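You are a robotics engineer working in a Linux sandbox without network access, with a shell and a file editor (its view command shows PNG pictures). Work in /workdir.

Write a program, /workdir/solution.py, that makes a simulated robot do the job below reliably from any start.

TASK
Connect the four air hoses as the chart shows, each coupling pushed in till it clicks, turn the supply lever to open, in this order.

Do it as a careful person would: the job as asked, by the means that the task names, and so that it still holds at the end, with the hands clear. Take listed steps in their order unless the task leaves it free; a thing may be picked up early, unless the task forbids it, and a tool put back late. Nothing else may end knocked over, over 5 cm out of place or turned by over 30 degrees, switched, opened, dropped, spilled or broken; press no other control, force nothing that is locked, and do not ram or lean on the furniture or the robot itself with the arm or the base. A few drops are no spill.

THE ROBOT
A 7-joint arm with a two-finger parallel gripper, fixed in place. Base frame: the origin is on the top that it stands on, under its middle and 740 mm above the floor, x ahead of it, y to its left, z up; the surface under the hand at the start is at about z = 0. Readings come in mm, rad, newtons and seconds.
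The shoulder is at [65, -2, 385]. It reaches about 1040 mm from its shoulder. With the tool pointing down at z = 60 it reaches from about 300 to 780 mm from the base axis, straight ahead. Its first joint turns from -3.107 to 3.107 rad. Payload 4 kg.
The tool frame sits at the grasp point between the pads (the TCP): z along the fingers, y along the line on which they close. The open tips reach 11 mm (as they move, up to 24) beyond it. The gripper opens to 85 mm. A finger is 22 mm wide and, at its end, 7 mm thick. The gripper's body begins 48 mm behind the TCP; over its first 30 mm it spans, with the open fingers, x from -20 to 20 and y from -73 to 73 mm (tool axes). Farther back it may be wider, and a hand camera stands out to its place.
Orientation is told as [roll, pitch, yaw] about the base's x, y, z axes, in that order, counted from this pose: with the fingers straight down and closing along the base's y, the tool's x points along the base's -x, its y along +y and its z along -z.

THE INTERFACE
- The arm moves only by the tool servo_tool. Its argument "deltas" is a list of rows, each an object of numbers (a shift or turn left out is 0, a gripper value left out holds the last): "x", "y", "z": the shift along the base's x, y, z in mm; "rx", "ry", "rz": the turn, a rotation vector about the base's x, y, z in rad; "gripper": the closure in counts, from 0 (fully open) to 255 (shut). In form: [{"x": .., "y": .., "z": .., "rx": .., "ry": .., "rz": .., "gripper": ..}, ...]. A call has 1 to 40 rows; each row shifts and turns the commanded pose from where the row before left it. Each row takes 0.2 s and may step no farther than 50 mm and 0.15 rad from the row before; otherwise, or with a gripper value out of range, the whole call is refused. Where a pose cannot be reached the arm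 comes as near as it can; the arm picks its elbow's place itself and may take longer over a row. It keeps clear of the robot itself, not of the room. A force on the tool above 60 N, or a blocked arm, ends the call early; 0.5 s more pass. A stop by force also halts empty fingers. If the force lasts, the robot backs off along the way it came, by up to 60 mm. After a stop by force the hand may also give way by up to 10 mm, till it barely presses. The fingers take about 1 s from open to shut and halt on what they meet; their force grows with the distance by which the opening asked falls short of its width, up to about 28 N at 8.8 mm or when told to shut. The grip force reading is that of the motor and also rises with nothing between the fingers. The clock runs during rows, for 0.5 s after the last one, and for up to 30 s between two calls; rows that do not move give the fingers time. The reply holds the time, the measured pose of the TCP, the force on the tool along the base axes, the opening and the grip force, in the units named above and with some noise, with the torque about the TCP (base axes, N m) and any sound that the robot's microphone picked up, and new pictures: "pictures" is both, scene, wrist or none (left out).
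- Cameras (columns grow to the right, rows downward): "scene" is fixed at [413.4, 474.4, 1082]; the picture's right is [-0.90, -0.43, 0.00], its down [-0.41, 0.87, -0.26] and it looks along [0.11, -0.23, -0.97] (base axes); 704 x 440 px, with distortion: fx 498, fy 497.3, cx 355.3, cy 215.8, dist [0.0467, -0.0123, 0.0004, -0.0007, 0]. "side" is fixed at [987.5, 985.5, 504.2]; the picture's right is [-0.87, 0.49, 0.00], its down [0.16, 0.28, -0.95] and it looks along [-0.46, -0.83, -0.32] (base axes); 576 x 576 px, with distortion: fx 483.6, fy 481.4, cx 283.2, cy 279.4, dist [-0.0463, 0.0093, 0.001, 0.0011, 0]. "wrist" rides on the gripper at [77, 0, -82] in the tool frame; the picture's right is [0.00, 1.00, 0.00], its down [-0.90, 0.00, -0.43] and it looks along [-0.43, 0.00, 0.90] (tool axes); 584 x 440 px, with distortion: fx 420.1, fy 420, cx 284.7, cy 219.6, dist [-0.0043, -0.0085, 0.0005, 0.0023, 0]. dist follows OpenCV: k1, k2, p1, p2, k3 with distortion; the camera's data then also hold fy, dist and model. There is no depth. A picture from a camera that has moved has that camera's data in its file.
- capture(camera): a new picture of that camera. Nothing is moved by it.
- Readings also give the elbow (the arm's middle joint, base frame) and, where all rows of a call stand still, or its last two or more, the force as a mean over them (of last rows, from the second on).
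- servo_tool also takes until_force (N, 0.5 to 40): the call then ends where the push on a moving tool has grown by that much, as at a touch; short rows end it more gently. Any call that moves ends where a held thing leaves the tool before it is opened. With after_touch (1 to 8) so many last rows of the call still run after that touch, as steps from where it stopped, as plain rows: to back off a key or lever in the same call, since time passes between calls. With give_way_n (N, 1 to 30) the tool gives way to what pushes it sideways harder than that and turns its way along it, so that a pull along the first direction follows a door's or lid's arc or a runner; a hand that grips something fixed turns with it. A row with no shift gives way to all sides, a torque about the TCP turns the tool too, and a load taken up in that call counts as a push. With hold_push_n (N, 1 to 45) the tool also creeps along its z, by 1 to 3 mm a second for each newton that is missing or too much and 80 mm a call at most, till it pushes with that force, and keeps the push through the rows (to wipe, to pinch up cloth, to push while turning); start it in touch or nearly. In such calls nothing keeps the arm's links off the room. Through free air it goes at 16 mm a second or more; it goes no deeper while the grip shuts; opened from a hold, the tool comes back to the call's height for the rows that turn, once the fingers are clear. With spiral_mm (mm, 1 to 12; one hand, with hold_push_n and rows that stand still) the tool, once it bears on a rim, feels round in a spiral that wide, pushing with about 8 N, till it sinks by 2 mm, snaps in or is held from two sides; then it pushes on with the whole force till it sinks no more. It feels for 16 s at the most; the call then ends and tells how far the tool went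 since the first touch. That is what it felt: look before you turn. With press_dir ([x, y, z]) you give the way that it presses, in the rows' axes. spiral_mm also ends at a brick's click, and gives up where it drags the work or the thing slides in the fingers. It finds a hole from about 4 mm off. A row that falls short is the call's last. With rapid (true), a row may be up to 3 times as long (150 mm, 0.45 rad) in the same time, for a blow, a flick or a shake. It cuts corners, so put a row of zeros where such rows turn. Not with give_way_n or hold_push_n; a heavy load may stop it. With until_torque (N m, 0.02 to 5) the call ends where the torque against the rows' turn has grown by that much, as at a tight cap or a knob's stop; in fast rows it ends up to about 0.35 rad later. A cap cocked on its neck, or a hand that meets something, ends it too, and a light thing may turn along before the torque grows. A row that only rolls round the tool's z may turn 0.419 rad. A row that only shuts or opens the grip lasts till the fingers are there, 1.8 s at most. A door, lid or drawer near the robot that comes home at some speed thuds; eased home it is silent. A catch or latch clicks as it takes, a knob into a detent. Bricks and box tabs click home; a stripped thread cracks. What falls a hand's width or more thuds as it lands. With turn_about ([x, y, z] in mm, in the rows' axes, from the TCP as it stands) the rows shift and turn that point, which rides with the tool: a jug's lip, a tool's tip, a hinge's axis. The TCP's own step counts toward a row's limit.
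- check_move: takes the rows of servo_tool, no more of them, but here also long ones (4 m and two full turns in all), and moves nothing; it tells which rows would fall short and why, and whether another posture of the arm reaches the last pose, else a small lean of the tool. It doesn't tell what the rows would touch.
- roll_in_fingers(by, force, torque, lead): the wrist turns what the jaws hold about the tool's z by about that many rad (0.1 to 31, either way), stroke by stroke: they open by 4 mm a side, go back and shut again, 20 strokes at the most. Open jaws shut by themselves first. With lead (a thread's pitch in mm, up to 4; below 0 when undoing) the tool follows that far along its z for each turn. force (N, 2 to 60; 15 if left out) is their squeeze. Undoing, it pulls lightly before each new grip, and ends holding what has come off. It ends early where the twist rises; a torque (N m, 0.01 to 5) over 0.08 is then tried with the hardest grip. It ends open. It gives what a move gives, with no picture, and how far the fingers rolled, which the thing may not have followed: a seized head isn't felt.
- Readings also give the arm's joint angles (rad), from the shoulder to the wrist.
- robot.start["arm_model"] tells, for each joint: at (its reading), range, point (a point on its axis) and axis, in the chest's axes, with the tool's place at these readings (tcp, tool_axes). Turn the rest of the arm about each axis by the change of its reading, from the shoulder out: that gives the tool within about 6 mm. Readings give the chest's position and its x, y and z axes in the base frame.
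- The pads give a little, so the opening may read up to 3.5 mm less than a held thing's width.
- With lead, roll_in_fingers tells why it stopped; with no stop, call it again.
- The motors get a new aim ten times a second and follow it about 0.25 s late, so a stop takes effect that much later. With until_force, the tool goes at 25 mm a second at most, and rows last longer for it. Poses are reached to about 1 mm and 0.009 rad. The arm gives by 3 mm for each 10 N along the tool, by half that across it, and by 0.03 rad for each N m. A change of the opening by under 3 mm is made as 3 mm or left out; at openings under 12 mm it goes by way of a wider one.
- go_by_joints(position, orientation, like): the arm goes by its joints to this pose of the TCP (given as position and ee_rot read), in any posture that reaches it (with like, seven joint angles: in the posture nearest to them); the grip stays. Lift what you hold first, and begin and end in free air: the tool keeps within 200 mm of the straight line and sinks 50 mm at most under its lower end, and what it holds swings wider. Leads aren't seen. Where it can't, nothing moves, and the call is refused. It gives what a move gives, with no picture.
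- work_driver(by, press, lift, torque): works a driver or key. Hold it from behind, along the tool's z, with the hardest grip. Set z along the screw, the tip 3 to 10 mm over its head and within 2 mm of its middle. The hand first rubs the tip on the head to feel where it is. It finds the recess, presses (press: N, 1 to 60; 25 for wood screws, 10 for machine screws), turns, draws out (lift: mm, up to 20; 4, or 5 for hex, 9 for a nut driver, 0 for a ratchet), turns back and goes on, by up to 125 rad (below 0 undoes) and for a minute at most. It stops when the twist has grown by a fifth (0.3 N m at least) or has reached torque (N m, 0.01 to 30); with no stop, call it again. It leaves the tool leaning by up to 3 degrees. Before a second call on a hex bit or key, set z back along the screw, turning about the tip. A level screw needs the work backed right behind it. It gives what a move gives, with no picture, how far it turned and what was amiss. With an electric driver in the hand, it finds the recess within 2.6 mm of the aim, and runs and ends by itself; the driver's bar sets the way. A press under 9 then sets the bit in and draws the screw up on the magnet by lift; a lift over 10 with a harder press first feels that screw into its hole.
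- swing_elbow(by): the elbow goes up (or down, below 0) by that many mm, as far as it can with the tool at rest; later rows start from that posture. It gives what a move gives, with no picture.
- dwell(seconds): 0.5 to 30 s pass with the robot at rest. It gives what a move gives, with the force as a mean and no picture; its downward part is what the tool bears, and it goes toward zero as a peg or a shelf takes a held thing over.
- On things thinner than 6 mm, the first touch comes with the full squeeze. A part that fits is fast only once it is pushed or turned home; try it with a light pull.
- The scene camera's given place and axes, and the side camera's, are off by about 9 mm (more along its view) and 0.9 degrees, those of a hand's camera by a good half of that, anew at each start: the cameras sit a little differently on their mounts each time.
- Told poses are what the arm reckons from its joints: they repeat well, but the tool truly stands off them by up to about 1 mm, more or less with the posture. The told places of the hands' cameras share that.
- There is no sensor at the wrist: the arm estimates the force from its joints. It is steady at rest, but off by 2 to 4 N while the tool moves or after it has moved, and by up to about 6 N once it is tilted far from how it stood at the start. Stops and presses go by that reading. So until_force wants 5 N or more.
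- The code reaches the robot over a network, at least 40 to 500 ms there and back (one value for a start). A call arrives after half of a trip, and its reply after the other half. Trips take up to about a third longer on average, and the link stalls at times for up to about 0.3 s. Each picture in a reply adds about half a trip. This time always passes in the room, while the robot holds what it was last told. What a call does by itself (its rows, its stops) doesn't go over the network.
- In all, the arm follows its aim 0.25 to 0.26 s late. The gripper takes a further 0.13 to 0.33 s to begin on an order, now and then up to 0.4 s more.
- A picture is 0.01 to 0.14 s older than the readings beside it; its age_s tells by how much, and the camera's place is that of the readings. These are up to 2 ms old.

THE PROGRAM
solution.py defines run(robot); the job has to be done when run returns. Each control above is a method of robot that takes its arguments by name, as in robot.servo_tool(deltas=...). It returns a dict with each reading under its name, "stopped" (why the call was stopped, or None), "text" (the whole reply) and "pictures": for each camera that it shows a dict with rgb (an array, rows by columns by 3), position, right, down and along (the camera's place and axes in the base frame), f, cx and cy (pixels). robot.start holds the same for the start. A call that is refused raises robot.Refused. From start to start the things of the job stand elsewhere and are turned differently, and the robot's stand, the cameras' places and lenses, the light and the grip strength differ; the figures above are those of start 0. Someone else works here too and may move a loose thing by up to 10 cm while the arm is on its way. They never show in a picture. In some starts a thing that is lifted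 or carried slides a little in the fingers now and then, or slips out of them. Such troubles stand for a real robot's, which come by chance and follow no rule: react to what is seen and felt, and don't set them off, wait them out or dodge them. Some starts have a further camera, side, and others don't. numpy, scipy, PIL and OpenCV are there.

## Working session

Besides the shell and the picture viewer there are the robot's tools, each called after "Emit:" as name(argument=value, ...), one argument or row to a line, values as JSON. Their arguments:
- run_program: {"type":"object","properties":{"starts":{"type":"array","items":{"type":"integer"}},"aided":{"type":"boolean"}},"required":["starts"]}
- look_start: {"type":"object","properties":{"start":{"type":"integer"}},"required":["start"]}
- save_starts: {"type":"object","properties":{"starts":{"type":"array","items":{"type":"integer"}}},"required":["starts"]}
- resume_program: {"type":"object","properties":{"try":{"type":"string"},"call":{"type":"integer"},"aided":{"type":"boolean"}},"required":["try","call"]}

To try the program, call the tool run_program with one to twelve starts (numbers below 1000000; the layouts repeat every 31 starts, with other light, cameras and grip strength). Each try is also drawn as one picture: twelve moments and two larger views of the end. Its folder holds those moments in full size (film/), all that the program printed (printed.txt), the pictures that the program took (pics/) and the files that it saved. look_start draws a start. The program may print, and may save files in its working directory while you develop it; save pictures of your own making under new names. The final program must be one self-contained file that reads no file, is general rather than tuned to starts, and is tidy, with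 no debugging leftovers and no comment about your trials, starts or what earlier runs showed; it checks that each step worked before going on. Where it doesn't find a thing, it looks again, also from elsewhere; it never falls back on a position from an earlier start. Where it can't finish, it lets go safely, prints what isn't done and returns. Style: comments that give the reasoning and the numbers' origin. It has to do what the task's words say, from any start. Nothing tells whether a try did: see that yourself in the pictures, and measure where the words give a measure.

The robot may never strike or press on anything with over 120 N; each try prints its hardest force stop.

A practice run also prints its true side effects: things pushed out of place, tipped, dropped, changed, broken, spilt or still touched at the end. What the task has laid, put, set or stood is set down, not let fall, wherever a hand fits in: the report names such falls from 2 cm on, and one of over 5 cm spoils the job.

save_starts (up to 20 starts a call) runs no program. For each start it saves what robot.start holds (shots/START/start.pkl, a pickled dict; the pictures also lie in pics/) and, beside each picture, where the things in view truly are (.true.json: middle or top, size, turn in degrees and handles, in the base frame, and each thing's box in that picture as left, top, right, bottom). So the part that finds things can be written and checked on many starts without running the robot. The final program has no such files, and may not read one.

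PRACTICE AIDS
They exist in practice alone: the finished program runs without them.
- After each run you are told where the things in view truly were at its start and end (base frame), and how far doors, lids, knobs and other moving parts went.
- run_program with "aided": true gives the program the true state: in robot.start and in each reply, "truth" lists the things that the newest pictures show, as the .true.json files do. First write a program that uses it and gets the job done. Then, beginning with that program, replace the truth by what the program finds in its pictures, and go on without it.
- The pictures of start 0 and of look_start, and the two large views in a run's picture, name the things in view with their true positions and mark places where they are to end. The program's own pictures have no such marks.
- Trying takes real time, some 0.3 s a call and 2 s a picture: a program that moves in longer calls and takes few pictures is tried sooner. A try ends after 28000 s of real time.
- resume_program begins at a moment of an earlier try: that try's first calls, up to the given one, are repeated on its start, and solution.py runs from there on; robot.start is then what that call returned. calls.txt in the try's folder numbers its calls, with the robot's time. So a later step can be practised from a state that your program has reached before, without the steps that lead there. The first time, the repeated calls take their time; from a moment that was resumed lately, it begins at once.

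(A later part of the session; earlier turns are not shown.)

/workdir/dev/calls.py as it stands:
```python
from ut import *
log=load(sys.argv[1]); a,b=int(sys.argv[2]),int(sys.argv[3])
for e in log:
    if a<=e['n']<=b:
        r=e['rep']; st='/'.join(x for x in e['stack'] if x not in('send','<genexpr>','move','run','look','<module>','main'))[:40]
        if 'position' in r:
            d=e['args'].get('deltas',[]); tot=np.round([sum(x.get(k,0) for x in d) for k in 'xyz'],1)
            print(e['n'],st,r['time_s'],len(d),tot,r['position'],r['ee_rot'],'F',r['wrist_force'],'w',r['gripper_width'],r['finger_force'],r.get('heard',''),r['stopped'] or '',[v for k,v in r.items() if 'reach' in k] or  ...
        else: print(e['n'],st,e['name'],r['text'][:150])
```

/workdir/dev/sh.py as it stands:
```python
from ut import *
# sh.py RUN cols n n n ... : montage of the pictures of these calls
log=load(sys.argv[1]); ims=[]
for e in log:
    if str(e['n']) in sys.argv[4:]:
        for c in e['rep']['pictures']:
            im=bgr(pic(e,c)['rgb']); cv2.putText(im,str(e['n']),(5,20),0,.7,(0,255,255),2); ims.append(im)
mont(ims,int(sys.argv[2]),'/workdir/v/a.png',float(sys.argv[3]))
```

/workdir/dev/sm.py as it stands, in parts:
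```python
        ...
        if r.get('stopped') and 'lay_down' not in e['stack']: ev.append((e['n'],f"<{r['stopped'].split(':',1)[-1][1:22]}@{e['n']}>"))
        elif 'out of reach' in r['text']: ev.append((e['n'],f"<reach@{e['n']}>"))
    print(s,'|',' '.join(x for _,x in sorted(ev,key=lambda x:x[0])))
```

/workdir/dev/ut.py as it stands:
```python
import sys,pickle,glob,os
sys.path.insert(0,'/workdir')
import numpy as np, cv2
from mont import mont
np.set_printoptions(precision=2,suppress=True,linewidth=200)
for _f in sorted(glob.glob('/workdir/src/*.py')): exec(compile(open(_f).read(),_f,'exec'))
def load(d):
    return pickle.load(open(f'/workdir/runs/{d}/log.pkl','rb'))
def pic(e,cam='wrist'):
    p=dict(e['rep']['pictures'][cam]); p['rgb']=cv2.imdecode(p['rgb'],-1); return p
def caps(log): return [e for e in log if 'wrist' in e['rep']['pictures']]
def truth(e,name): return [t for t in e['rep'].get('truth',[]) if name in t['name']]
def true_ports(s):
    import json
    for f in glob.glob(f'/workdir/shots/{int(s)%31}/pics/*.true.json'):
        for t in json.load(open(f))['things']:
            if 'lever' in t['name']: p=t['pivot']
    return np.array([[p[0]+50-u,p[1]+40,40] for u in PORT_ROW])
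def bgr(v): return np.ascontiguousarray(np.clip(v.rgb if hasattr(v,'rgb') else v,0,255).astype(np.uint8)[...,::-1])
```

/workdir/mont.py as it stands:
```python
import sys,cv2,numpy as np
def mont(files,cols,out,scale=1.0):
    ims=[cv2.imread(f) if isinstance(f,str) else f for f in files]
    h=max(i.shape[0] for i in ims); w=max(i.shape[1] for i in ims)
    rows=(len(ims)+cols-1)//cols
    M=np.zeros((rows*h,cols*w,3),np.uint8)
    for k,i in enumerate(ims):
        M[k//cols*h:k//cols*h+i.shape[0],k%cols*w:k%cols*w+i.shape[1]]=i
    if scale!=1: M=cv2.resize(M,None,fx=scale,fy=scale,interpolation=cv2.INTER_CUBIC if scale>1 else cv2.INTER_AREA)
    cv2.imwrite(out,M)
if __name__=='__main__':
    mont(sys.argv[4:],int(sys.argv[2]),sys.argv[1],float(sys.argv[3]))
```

```bash
cd /workdir/dev && sed -i "s/elif 'out of reach' in r\['text'\]:/elif 'out of reach' in r['text'] and e['name']!='swing_elbow':/" sm.py && python sm.py 020; python calls.py 020_start19 336 390; python sh.py 020_start19 4 0.8 355 364 373 382
```

```text
9 | 41:Y~ 63:K~ 90:B~ <thud@111> 113:B1 !conf 122:B2 160:B~ 181:B~ 210:B1 248:R6 283:R3 321:K4 !carry <the held thing left t@331> 345:K4 377:K0 413:Y5 445:Y~ 464:Y~ 487:Y~ 508:Y~ 527:Y~ 547:Y7
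14 | 38:Y~ 61:R~ 82:B~ 103:B~ 124:K~ 145:K0 <the arm was blocked; @173> !jam 196:K4 225:Y5 !miss 268:Y7 304:B1 338:B2 !miss 382:R3 416:R6
15 | 38:B~ 62:Y~ 84:K~ 106:K0 <the arm was blocked; @132> !jam 158:K4 192:R6 224:R3 258:Y7 !miss 297:Y5 !miss 336:B2 375:B1
16 | 38:B~ 64:K~ 98:Y~ 125:B1 !miss 174:Y~ 209:Y~ 238:B~ 262:B~ 292:B2 !miss 338:K~ 361:K~ !take 381:K~ !take 398:R~ 419:Y~ 443:R6 472:R3 508:K4 537:K0 577:Y7 !miss 618:Y5
17 | 39:K~ 61:Y~ 83:B1 120:B2 154:Y5 !miss 194:Y~ 214:Y~ 235:K4 264:Y~ 285:Y7 !miss 324:K0 358:R3 393:R6 !miss !miss !miss !miss !carry 449:R6
19 | 38:B~ 60:Y~ 81:K~ 101:K0 136:K4 167:R6 198:R3 233:Y5 267:Y7 302:B2 336:B1 !miss !miss !miss !miss !carry 396:B~ 417:B1
21 | 38:B~ 63:K~ 90:Y~ 115:Y7 152:Y5 192:K4 235:K0 285:B2 !jam 350:B1 392:R3 438:R6
27 | 37:B~ <thud@52> 60:B~ <thud, thud@78> 81:Y~ 103:K~ 126:B~ !take 142:B~ !take 160:Y7 !jam 202:B~ !take 219:K~ 242:Y5 276:B~ !take 291:B~ !take <the force on the tool@299> 307:B~ !take 322:R6 354:B~ !take 374:B~ !take 392:R~ 412:R3 447:B~ !take 465:B~ !take 482:B1 !jam 527:B~ 551:B2 582:K4 611:K0 !jam <the arm was blocked; @646> !jam <the arm was blocked; @661> !chk0=33.25 !chk0=32.75 !chk0=32.75 714:K~ <pop@724> !chk1=None !chk1=None !chk1=None 744:B1 !jam 792:K0 <the arm was blocked; @815> !jam !jam !chk0=None !chk0=None !chk0=None 853:K~ 875:K0 <the arm was blocked; @899> !jam <the arm was blocked; @914> !jam <the arm was blocked; @929> !chk0=33.25 !chk0=33.25 !chk0=32.75 981:K~ 1003:K0 <the arm was blocked; @1028> !jam <the arm was blocked; @1043> !jam <the arm was blocked; @1058> !chk0=32.25 !chk0=31.75 !chk0=31.75 1110:K~ 1133:K0 <the arm was blocked; @1159> !jam <the arm was blocked; @1174> !jam <the arm was blocked; @1189> !chk0=32.25 !chk0=31.25 !chk0=31.25 1241:K~ 1264:K~ 1284:K0 <the arm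 was blocked; @1309> !jam <the arm was blocked; @1325> !jam
336 look_at/look_down/survey/next_move/conne capture taken
337 look_at/look_down/confirm/take 500.1 7 [  56.   -78.7 -240. ] [456.9, 330.3, 159.2] [0.002, 0.279, -1.07] F [-0.7, 1.1, 0.8] w 85.2 0.0    
338 look_at/look_down/confirm/take/carry_out capture taken
339 take/carry_out/connect_hoses 502.0 2 [-24.7  46.   -5. ] [432.6, 376.5, 154.7] [0.0, 0.003, -1.08] F [0.0, 1.4, -0.1] w 20.8 0.1    
340 tuck_elbow/settle/take/carry_out/connect 503.2 0 [0 0 0] [432.2, 376.8, 154.3] [0.0, 0.003, -1.08] F [-0.6, 1.4, 0.0] w 20.8 0.0   ['row 1'] 
341 settle/take/carry_out/connect_hoses 504.8 4 [   0.    0. -114.] [432.0, 376.5, 39.7] [-0.001, 0.003, -1.08] F [-1.2, 1.1, 0.0] w 20.8 0.1    
342 settle/take/carry_out/connect_hoses 505.6 1 [-0.7  0.3  1.3] [431.6, 377.2, 41.3] [-0.001, 0.003, -1.08] F [-0.6, 1.8, -0.5] w 20.8 0.1    
343 take/carry_out/connect_hoses 507.1 2 [  0.    0.  -16.5] [432.1, 376.7, 25.2] [-0.001, 0.003, -1.08] F [0.0, 0.7, -0.4] w 20.8 0.0    
344 grip/take/carry_out/connect_hoses 508.5 1 [0 0 0] [432.0, 376.9, 25.3] [0.0, -0.005, -1.081] F [-1.4, 2.8, 0.1] w 11.6 40.4    
345 carry_out/connect_hoses 511.4 10 [144.5 -53.4  49.5] [575.0, 323.2, 74.9] [0.003, 0.0, -1.749] F [-2.2, 1.6, -0.5] w 11.6 40.5    
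346 carry_out/connect_hoses 514.9 10 [132.2 -48.2   0. ] [707.5, 275.2, 75.7] [0.002, -0.002, -2.791] F [-1.3, 1.9, -1.1] w 11.2 40.7    
347 carry_out/connect_hoses 517.5 10 [ 42.  -74.3   0. ] [749.1, 200.8, 75.7] [-0.004, -0.002, 2.548] F [-1.6, 1.0, -1.0] w 11.2 40.5    
348 carry_out/connect_hoses 520.0 9 [ 30. -70.   0.] [778.9, 130.4, 74.3] [-0.03, -0.004, 1.569] F [-0.5, 0.0, 0.3] w 11.2 40.9    
349 settle/insert/carry_out/connect_hoses 521.0 2 [ -0.6 -12.5 -15.4] [778.2, 117.7, 59.6] [-0.029, -0.003, 1.573] F [-1.8, 0.5, -2.2] w 11.2 40.4    
350 settle/insert/carry_out/connect_hoses 521.8 1 [ 1.2  0.8 -1. ] [780.0, 118.9, 58.8] [-0.035, 0.005, 1.572] F [-0.8, 0.4, -1.9] w 11.2 41.2    
351 insert/carry_out/connect_hoses 523.4 5 [ -0. -16.   0.] [780.0, 109.0, 59.8] [-0.035, -0.005, 1.576] F [-0.4, 7.0, -2.2] w 11.2 41.2    
352 push/insert/carry_out/connect_hoses 524.6 3 [-0. -4.  0.] [779.9, 108.9, 60.0] [-0.042, -0.01, 1.574] F [-0.5, 11.5, -2.4] w 11.2 41.2    
353 push/insert/carry_out/connect_hoses 525.8 3 [-0. -4.  0.] [779.8, 109.0, 60.3] [-0.038, -0.005, 1.574] F [2.2, 15.3, -2.8] w 11.2 41.1    
354 push/insert/carry_out/connect_hoses 526.6 1 [ 0.  12.5  0. ] [780.0, 109.1, 59.9] [-0.042, 0.002, 1.571] F [-0.6, 4.7, -1.1] w 11.2 41.2    
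355 NOTE/insert/carry_out/connect_hoses capture taken
356 insert/carry_out/connect_hoses 528.0 1 [ 0.  11.5  0. ] [779.9, 119.4, 59.6] [-0.037, 0.0, 1.571] F [-1.5, 2.0, -1.2] w 11.2 40.4    
357 settle/insert/carry_out/connect_hoses 529.3 2 [ 0.1 -0.  -3.5] [780.0, 119.3, 56.0] [-0.037, 0.0, 1.571] F [-1.6, 2.7, -0.2] w 11.2 40.3    
358 settle/insert/carry_out/connect_hoses 530.1 1 [-0.5 -0.8 -0.9] [779.6, 117.9, 55.1] [-0.037, 0.0, 1.571] F [-1.2, 2.5, -0.6] w 11.2 40.8    
359 insert/carry_out/connect_hoses 531.8 5 [ -0. -16.   0.] [779.2, 109.0, 55.5] [-0.038, -0.012, 1.576] F [-0.3, 7.8, -3.1] w 11.2 40.9    
360 push/insert/carry_out/connect_hoses 533.0 3 [-0. -4.  0.] [779.3, 109.1, 55.4] [-0.035, -0.007, 1.576] F [0.6, 11.1, -2.8] w 11.2 40.2    
361 push/insert/carry_out/connect_hoses 534.3 3 [-0. -4.  0.] [779.6, 109.1, 56.0] [-0.033, -0.005, 1.57] F [-0.9, 14.8, -1.9] w 11.2 40.8    
362 push/insert/carry_out/connect_hoses 535.5 3 [-0. -4.  0.] [779.5, 109.0, 56.5] [-0.036, -0.002, 1.578] F [-1.4, 18.2, -2.5] w 11.2 41.1    
363 push/insert/carry_out/connect_hoses 536.5 2 [ 0.  16.5  0. ] [779.6, 108.9, 55.5] [-0.036, -0.005, 1.571] F [-0.4, 5.4, -0.7] w 11.2 40.7    
364 NOTE/insert/carry_out/connect_hoses capture taken
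365 insert/carry_out/connect_hoses 537.5 1 [ 0.  11.5  0. ] [778.8, 118.4, 53.9] [-0.035, 0.005, 1.569] F [-1.6, 2.2, -0.3] w 11.2 40.5    
366 settle/insert/carry_out/connect_hoses 538.5 2 [-0.2  0.   7. ] [779.5, 118.3, 61.8] [-0.035, 0.003, 1.569] F [-0.7, 1.6, -1.3] w 11.2 40.8    
367 settle/insert/carry_out/connect_hoses 539.3 1 [-0.3  0.2  0.3] [779.5, 118.4, 61.7] [-0.035, 0.002, 1.569] F [-0.8, 1.6, -1.1] w 11.2 41.0    
368 insert/carry_out/connect_hoses 540.9 5 [ -0. -16.   0.] [778.9, 108.8, 63.0] [-0.037, -0.011, 1.574] F [-1.3, 6.5, -0.5] w 11.2 40.8    
369 push/insert/carry_out/connect_hoses 542.1 3 [-0. -4.  0.] [778.9, 108.9, 62.7] [-0.033, -0.004, 1.576] F [-1.9, 10.1, -0.6] w 11.2 40.5    
370 push/insert/carry_out/connect_hoses 543.3 3 [-0. -4.  0.] [778.9, 108.8, 63.1] [-0.038, -0.01, 1.574] F [-1.0, 12.8, -1.7] w 11.2 40.7    
371 push/insert/carry_out/connect_hoses 544.5 3 [-0. -4.  0.] [778.8, 108.8, 63.5] [-0.035, -0.004, 1.573] F [-1.4, 17.7, -1.1] w 11.2 41.0    
372 push/insert/carry_out/connect_hoses 545.5 2 [ 0.  16.3  0. ] [779.2, 108.7, 63.2] [-0.039, -0.005, 1.572] F [-1.0, 2.7, 0.6] w 11.2 40.6    
373 NOTE/insert/carry_out/connect_hoses capture taken
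374 insert/carry_out/connect_hoses 547.1 1 [ 0.  11.7  0. ] [779.0, 119.0, 62.1] [-0.039, -0.002, 1.571] F [-0.4, 1.7, -1.7] w 11.2 41.2    
375 settle/insert/carry_out/connect_hoses 548.1 2 [  0.4  -0.  -10.5] [779.5, 118.7, 51.8] [-0.039, -0.004, 1.571] F [-1.6, 0.7, -1.3] w 11.2 40.8    
376 settle/insert/carry_out/connect_hoses 548.9 1 [ 0.1 -0.2 -0.2] [779.4, 118.4, 51.4] [-0.029, 0.002, 1.571] F [-0.7, 0.8, -0.2] w 11.2 40.9    
377 insert/carry_out/connect_hoses 550.5 5 [ -0. -16.   0.] [779.8, 109.0, 52.0] [-0.031, -0.007, 1.574] F [-1.7, 7.5, -1.0] w 11.2 40.8    
378 push/insert/carry_out/connect_hoses 551.8 3 [-0. -4.  0.] [779.7, 109.0, 51.9] [-0.035, -0.004, 1.576] F [-1.0, 11.2, -1.0] w 11.2 40.7    
379 push/insert/carry_out/connect_hoses 553.0 3 [-0. -4.  0.] [779.7, 108.9, 52.3] [-0.04, -0.009, 1.573] F [0.3, 14.3, -2.8] w 11.2 40.6    
380 push/insert/carry_out/connect_hoses 554.2 3 [-0. -4.  0.] [779.7, 108.9, 52.4] [-0.037, -0.003, 1.573] F [0.2, 18.9, -1.4] w 11.2 40.8    
381 push/insert/carry_out/connect_hoses 555.2 2 [ 0.  16.4  0. ] [780.1, 109.1, 52.1] [-0.033, -0.003, 1.574] F [-1.4, 3.8, 1.1] w 11.2 40.5    
382 NOTE/insert/carry_out/connect_hoses capture taken
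383 insert/carry_out/connect_hoses 556.2 1 [ 0.  11.6  0. ] [779.0, 118.3, 50.9] [-0.031, 0.002, 1.573] F [-1.0, 2.2, -1.3] w 11.2 40.8    
384 carry_out/connect_hoses 557.2 2 [-1.6 24.7  0. ] [777.7, 142.7, 51.4] [-0.033, 0.0, 1.573] F [0.2, 0.1, -0.8] w 11.2 40.8    
385 carry_out/connect_hoses 560.1 11 [-27.1  57.9  22.4] [750.3, 201.1, 73.2] [-0.007, 0.004, 2.491] F [0.3, 1.6, -1.0] w 11.2 41.0    
386 carry_out/connect_hoses 562.3 4 [-10.9  23.2   0. ] [739.7, 223.3, 72.5] [0.0, 0.0, 2.855] F [0.6, 2.3, -1.5] w 11.2 40.5    
387 lay_down/carry_out/connect_hoses 564.8 2 [  0.   0. -48.] [740.5, 223.9, 26.7] [-0.002, 0.005, 2.857] F [0.6, 1.9, 0.8] w 11.2 41.4    
388 grip/let_go/lay_down/carry_out/connect_h 566.1 1 [0 0 0] [739.9, 223.3, 24.5] [0.005, -0.002, 2.857] F [-0.6, 1.5, 0.0] w 20.8 0.0    
389 rise/let_go/lay_down/carry_out 568.1 3 [  0.   0. 129.] [739.0, 224.3, 153.0] [0.005, 0.0, 2.857] F [-2.2, 0.6, -0.2] w 20.8 0.1    
390 look_at/survey/next_move/connect_hoses 571.3 8 [ -2.2   7.7 147.4] [737.9, 232.2, 301.1] [0.004, 0.111, -2.365] F [-1.4, 0.8, -0.8] w 85.2 0.1    
```

View /workdir/v/a.png

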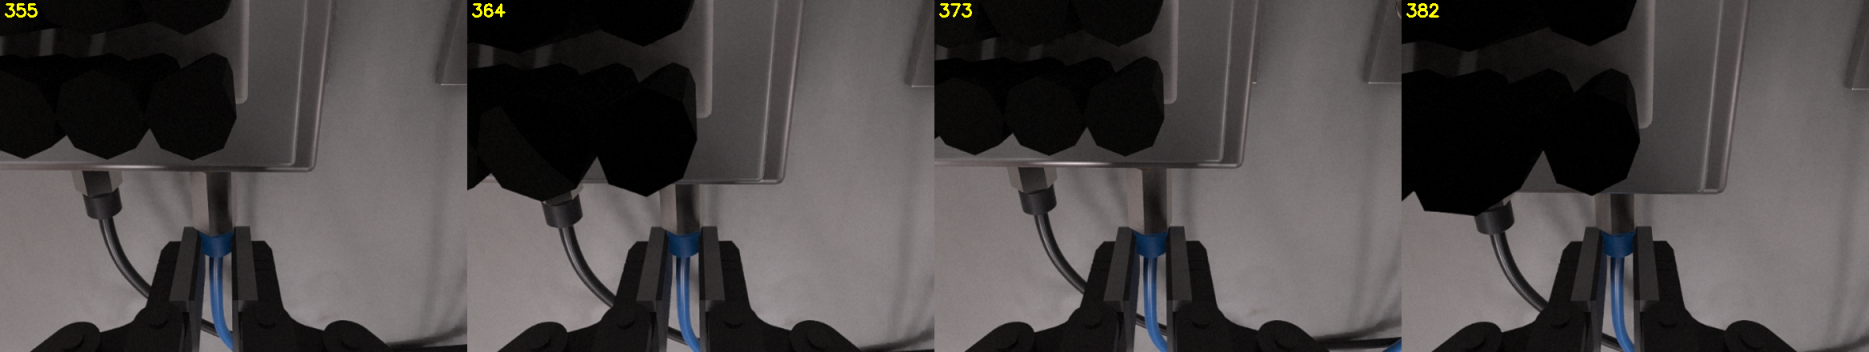

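```bash
cd /workdir/dev && cat ut.py; cat > t13.py <<'E'
from ut import *
import re
for d in sorted(glob.glob(f'/workdir/runs/{sys.argv[1]}_start*')):
    log=load(os.path.basename(d))
    print(d, [l.strip() for l in open(d+'/notes.txt') if 'ports' in l])
    for e in log:
        if e['stack'][0]=='NOTE':
            prev=[x for x in log if x['n']==e['n']-1][0]['rep']
            for t in e['rep'].get('truth',[]):
                if 'coupling' in t['name'] and np.linalg.norm(np.array(t['centre'])-prev['position'])<40:
                    print(e['n'],prev['position'],prev['ee_rot'],{k:v for k,v in t.items() if k not in('box',)})
E
python t13.py 020; ls ../runs/020_start19; cat ../runs/020_start19/printed.txt
```

```text
import sys,pickle,glob,os
sys.path.insert(0,'/workdir')
import numpy as np, cv2
from mont import mont
np.set_printoptions(precision=2,suppress=True,linewidth=200)
for _f in sorted(glob.glob('/workdir/src/*.py')): exec(compile(open(_f).read(),_f,'exec'))
def load(d):
    return pickle.load(open(f'/workdir/runs/{d}/log.pkl','rb'))
def pic(e,cam='wrist'):
    p=dict(e['rep']['pictures'][cam]); p['rgb']=cv2.imdecode(p['rgb'],-1); return p
def caps(log): return [e for e in log if 'wrist' in e['rep']['pictures']]
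def truth(e,name): return [t for t in e['rep'].get('truth',[]) if name in t['name']]
def true_ports(s):
    import json
    for f in glob.glob(f'/workdir/shots/{int(s)%31}/pics/*.true.json'):
        for t in json.load(open(f))['things']:
            if 'lever' in t['name']: p=t['pivot']
    return np.array([[p[0]+50-u,p[1]+40,40] for u in PORT_ROW])
def bgr(v): return np.ascontiguousarray(np.clip(v.rgb if hasattr(v,'rgb') else v,0,255).astype(np.uint8)[...,::-1])
/workdir/runs/020_start14 ['26 44.0 ports [770.   59.3  40.  568.9  59.5  40.  330.   59.6  39.9] [2 2 5 4 5 4 3 2]']
243 [493.3, 108.2, 58.9] [0.005, 0.0, 1.569] {'name': 'yellow hose coupling', 'centre': [493.0, 82.0, 41.0], 'size': [15.0, 13.0, 45.0], 'yaw': 6.0, 'tilt': 94, 'foot_top_z': [30.0, 52.0]}
361 [606.2, 108.1, 58.6] [0.0, 0.005, -1.571] {'name': 'blue hose coupling', 'centre': [606.0, 82.0, 41.0], 'size': [15.0, 13.0, 45.0], 'yaw': 175.0, 'tilt': 93, 'foot_top_z': [30.0, 52.0]}
/workdir/runs/020_start15 ['26 34.6 ports [718.5  61.7  40.1 517.9  61.   39.8 278.9  60.5  40.1] [3 3 5 4 4 4 3 2]']
274 [280.8, 111.1, 58.9] [0.103, -0.009, 1.572] {'name': 'yellow hose coupling', 'centre': [279.0, 82.0, 41.0], 'size': [15.0, 13.0, 45.0], 'yaw': 4.0, 'tilt': 93, 'foot_top_z': [30.0, 52.0]}
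314 [442.3, 110.1, 59.1] [0.0, 0.0, 1.573] {'name': 'yellow hose coupling', 'centre': [443.0, 82.0, 43.0], 'size': [15.0, 13.0, 45.0], 'yaw': -164.0, 'tilt': 96, 'foot_top_z': [31.0, 55.0]}
/workdir/runs/020_start16 ['26 45.7 ports [620.2  60.   40.  419.3  59.8  39.9 180.2  60.1  40. ] [3 3 5 5 5 6 2 2]']
147 [580.2, 110.4, 58.8] [-0.002, -0.003, 1.571] {'name': 'blue hose coupling', 'centre': [580.0, 82.0, 42.0], 'size': [15.0, 13.0, 45.0], 'yaw': 11.0, 'tilt': 95, 'foot_top_z': [30.0, 54.0]}
313 [457.6, 109.2, 58.3] [0.002, 0.007, -1.571] {'name': 'blue hose coupling', 'centre': [457.0, 82.0, 41.0], 'size': [15.0, 13.0, 45.0], 'yaw': -173.0, 'tilt': 95, 'foot_top_z': [30.0, 53.0]}
595 [188.9, 108.3, 56.8] [0.417, -0.003, 1.566] {'name': 'yellow hose coupling', 'centre': [182.0, 83.0, 43.0], 'size': [15.0, 13.0, 45.0], 'yaw': -164.0, 'tilt': 97, 'foot_top_z': [30.0, 55.0]}
/workdir/runs/020_start17 ['27 39.8 ports [768.3 -41.   39.9 567.3 -41.   40.  327.9 -41.1  40. ] [3 3 5 5 5 6 4 3]']
172 [491.7, 9.9, 58.4] [-0.002, -0.002, 1.574] {'name': 'yellow hose coupling', 'centre': [493.0, -18.0, 43.0], 'size': [15.0, 13.0, 45.0], 'yaw': 5.0, 'tilt': 97, 'foot_top_z': [30.0, 55.0]}
303 [327.5, 8.6, 58.0] [0.005, 0.007, -1.569] {'name': 'yellow hose coupling', 'centre': [329.0, -18.0, 42.0], 'size': [15.0, 13.0, 45.0], 'yaw': 1.0, 'tilt': 91, 'foot_top_z': [32.0, 53.0]}
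412 [367.9, 7.4, 58.5] [0.002, 0.003, -1.566] {'name': 'red hose coupling', 'centre': [369.0, -18.0, 41.0], 'size': [15.0, 13.0, 45.0], 'yaw': 2.0, 'tilt': 91, 'foot_top_z': [31.0, 51.0]}
419 [368.5, 7.4, 55.0] [0.002, 0.006, -1.567] {'name': 'red hose coupling', 'centre': [369.0, -18.0, 38.0], 'size': [15.0, 13.0, 45.0], 'yaw': 1.0, 'tilt': 91, 'foot_top_z': [28.0, 48.0]}
426 [368.3, 7.5, 61.1] [0.0, 0.003, -1.569] {'name': 'red hose coupling', 'centre': [369.0, -18.0, 44.0], 'size': [15.0, 13.0, 45.0], 'yaw': 3.0, 'tilt': 92, 'foot_top_z': [34.0, 55.0]}
433 [367.9, 7.0, 51.3] [-0.002, 0.007, -1.567] {'name': 'red hose coupling', 'centre': [369.0, -18.0, 35.0], 'size': [15.0, 13.0, 45.0], 'yaw': 4.0, 'tilt': 92, 'foot_top_z': [24.0, 45.0]}
/workdir/runs/020_start19 ['26 41.4 ports [820.   60.9  40.  619.   60.9  40.  380.   61.   40.1] [2 3 6 5 5 5 4 3]']
355 [780.0, 109.1, 59.9] [-0.042, 0.002, 1.571] {'name': 'blue hose coupling', 'centre': [781.0, 82.0, 42.0], 'size': [15.0, 13.0, 45.0], 'yaw': 1.0, 'tilt': 90, 'foot_top_z': [33.0, 51.0]}
364 [779.6, 108.9, 55.5] [-0.036, -0.005, 1.571] {'name': 'blue hose coupling', 'centre': [780.0, 82.0, 37.0], 'size': [15.0, 13.0, 45.0], 'yaw': -12.0, 'tilt': 87, 'foot_top_z': [27.0, 46.0]}
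373 [779.2, 108.7, 63.2] [-0.039, -0.005, 1.572] {'name': 'blue hose coupling', 'centre': [780.0, 82.0, 44.0], 'size': [15.0, 13.0, 45.0], 'yaw': -18.0, 'tilt': 86, 'foot_top_z': [34.0, 54.0]}
382 [780.1, 109.1, 52.1] [-0.033, -0.003, 1.574] {'name': 'blue hose coupling', 'centre': [781.0, 82.0, 33.0], 'size': [15.0, 13.0, 45.0], 'yaw': -19.0, 'tilt': 86, 'foot_top_z': [23.0, 43.0]}
/workdir/runs/020_start21 ['26 43.1 ports [720.3  11.2  40.1 519.1  11.3  40.1 280.2  11.1  40. ] [3 3 5 5 5 4 4 3]']
/workdir/runs/020_start27 ['25 34.5 ports [721.2 160.4  40.  520.2 160.4  40.1 280.5 160.5  40. ] [2 2 4 4 4 4 2 2]']
/workdir/runs/020_start9 ['27 44.1 ports [668.8  61.1  39.9 468.6  60.8  40.  229.4  60.8  40.2] [2 2 5 4 5 4 3 2]']
calls.txt
film
film.png
log.pkl
notes.txt
pics
plan038.png
plan060.png
plan081.png
plan101.png
plan136.png
plan167.png
plan198.png
plan233.png
plan267.png
plan302.png
plan336.png
plan396.png
plan417.png
printed.txt
solution.py
All four hoses are connected as the chart shows, and the supply is open.
real 1000 cpu 22
```

```bash
cd /workdir && grep -l spiral dev/*.py runs/*/solution.py; grep -h -B2 -A2 spiral runs/*/calls.txt | cut -c1-260 | head -60
```

```text
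dev/e3.py
runs/006_start0/solution.py
```

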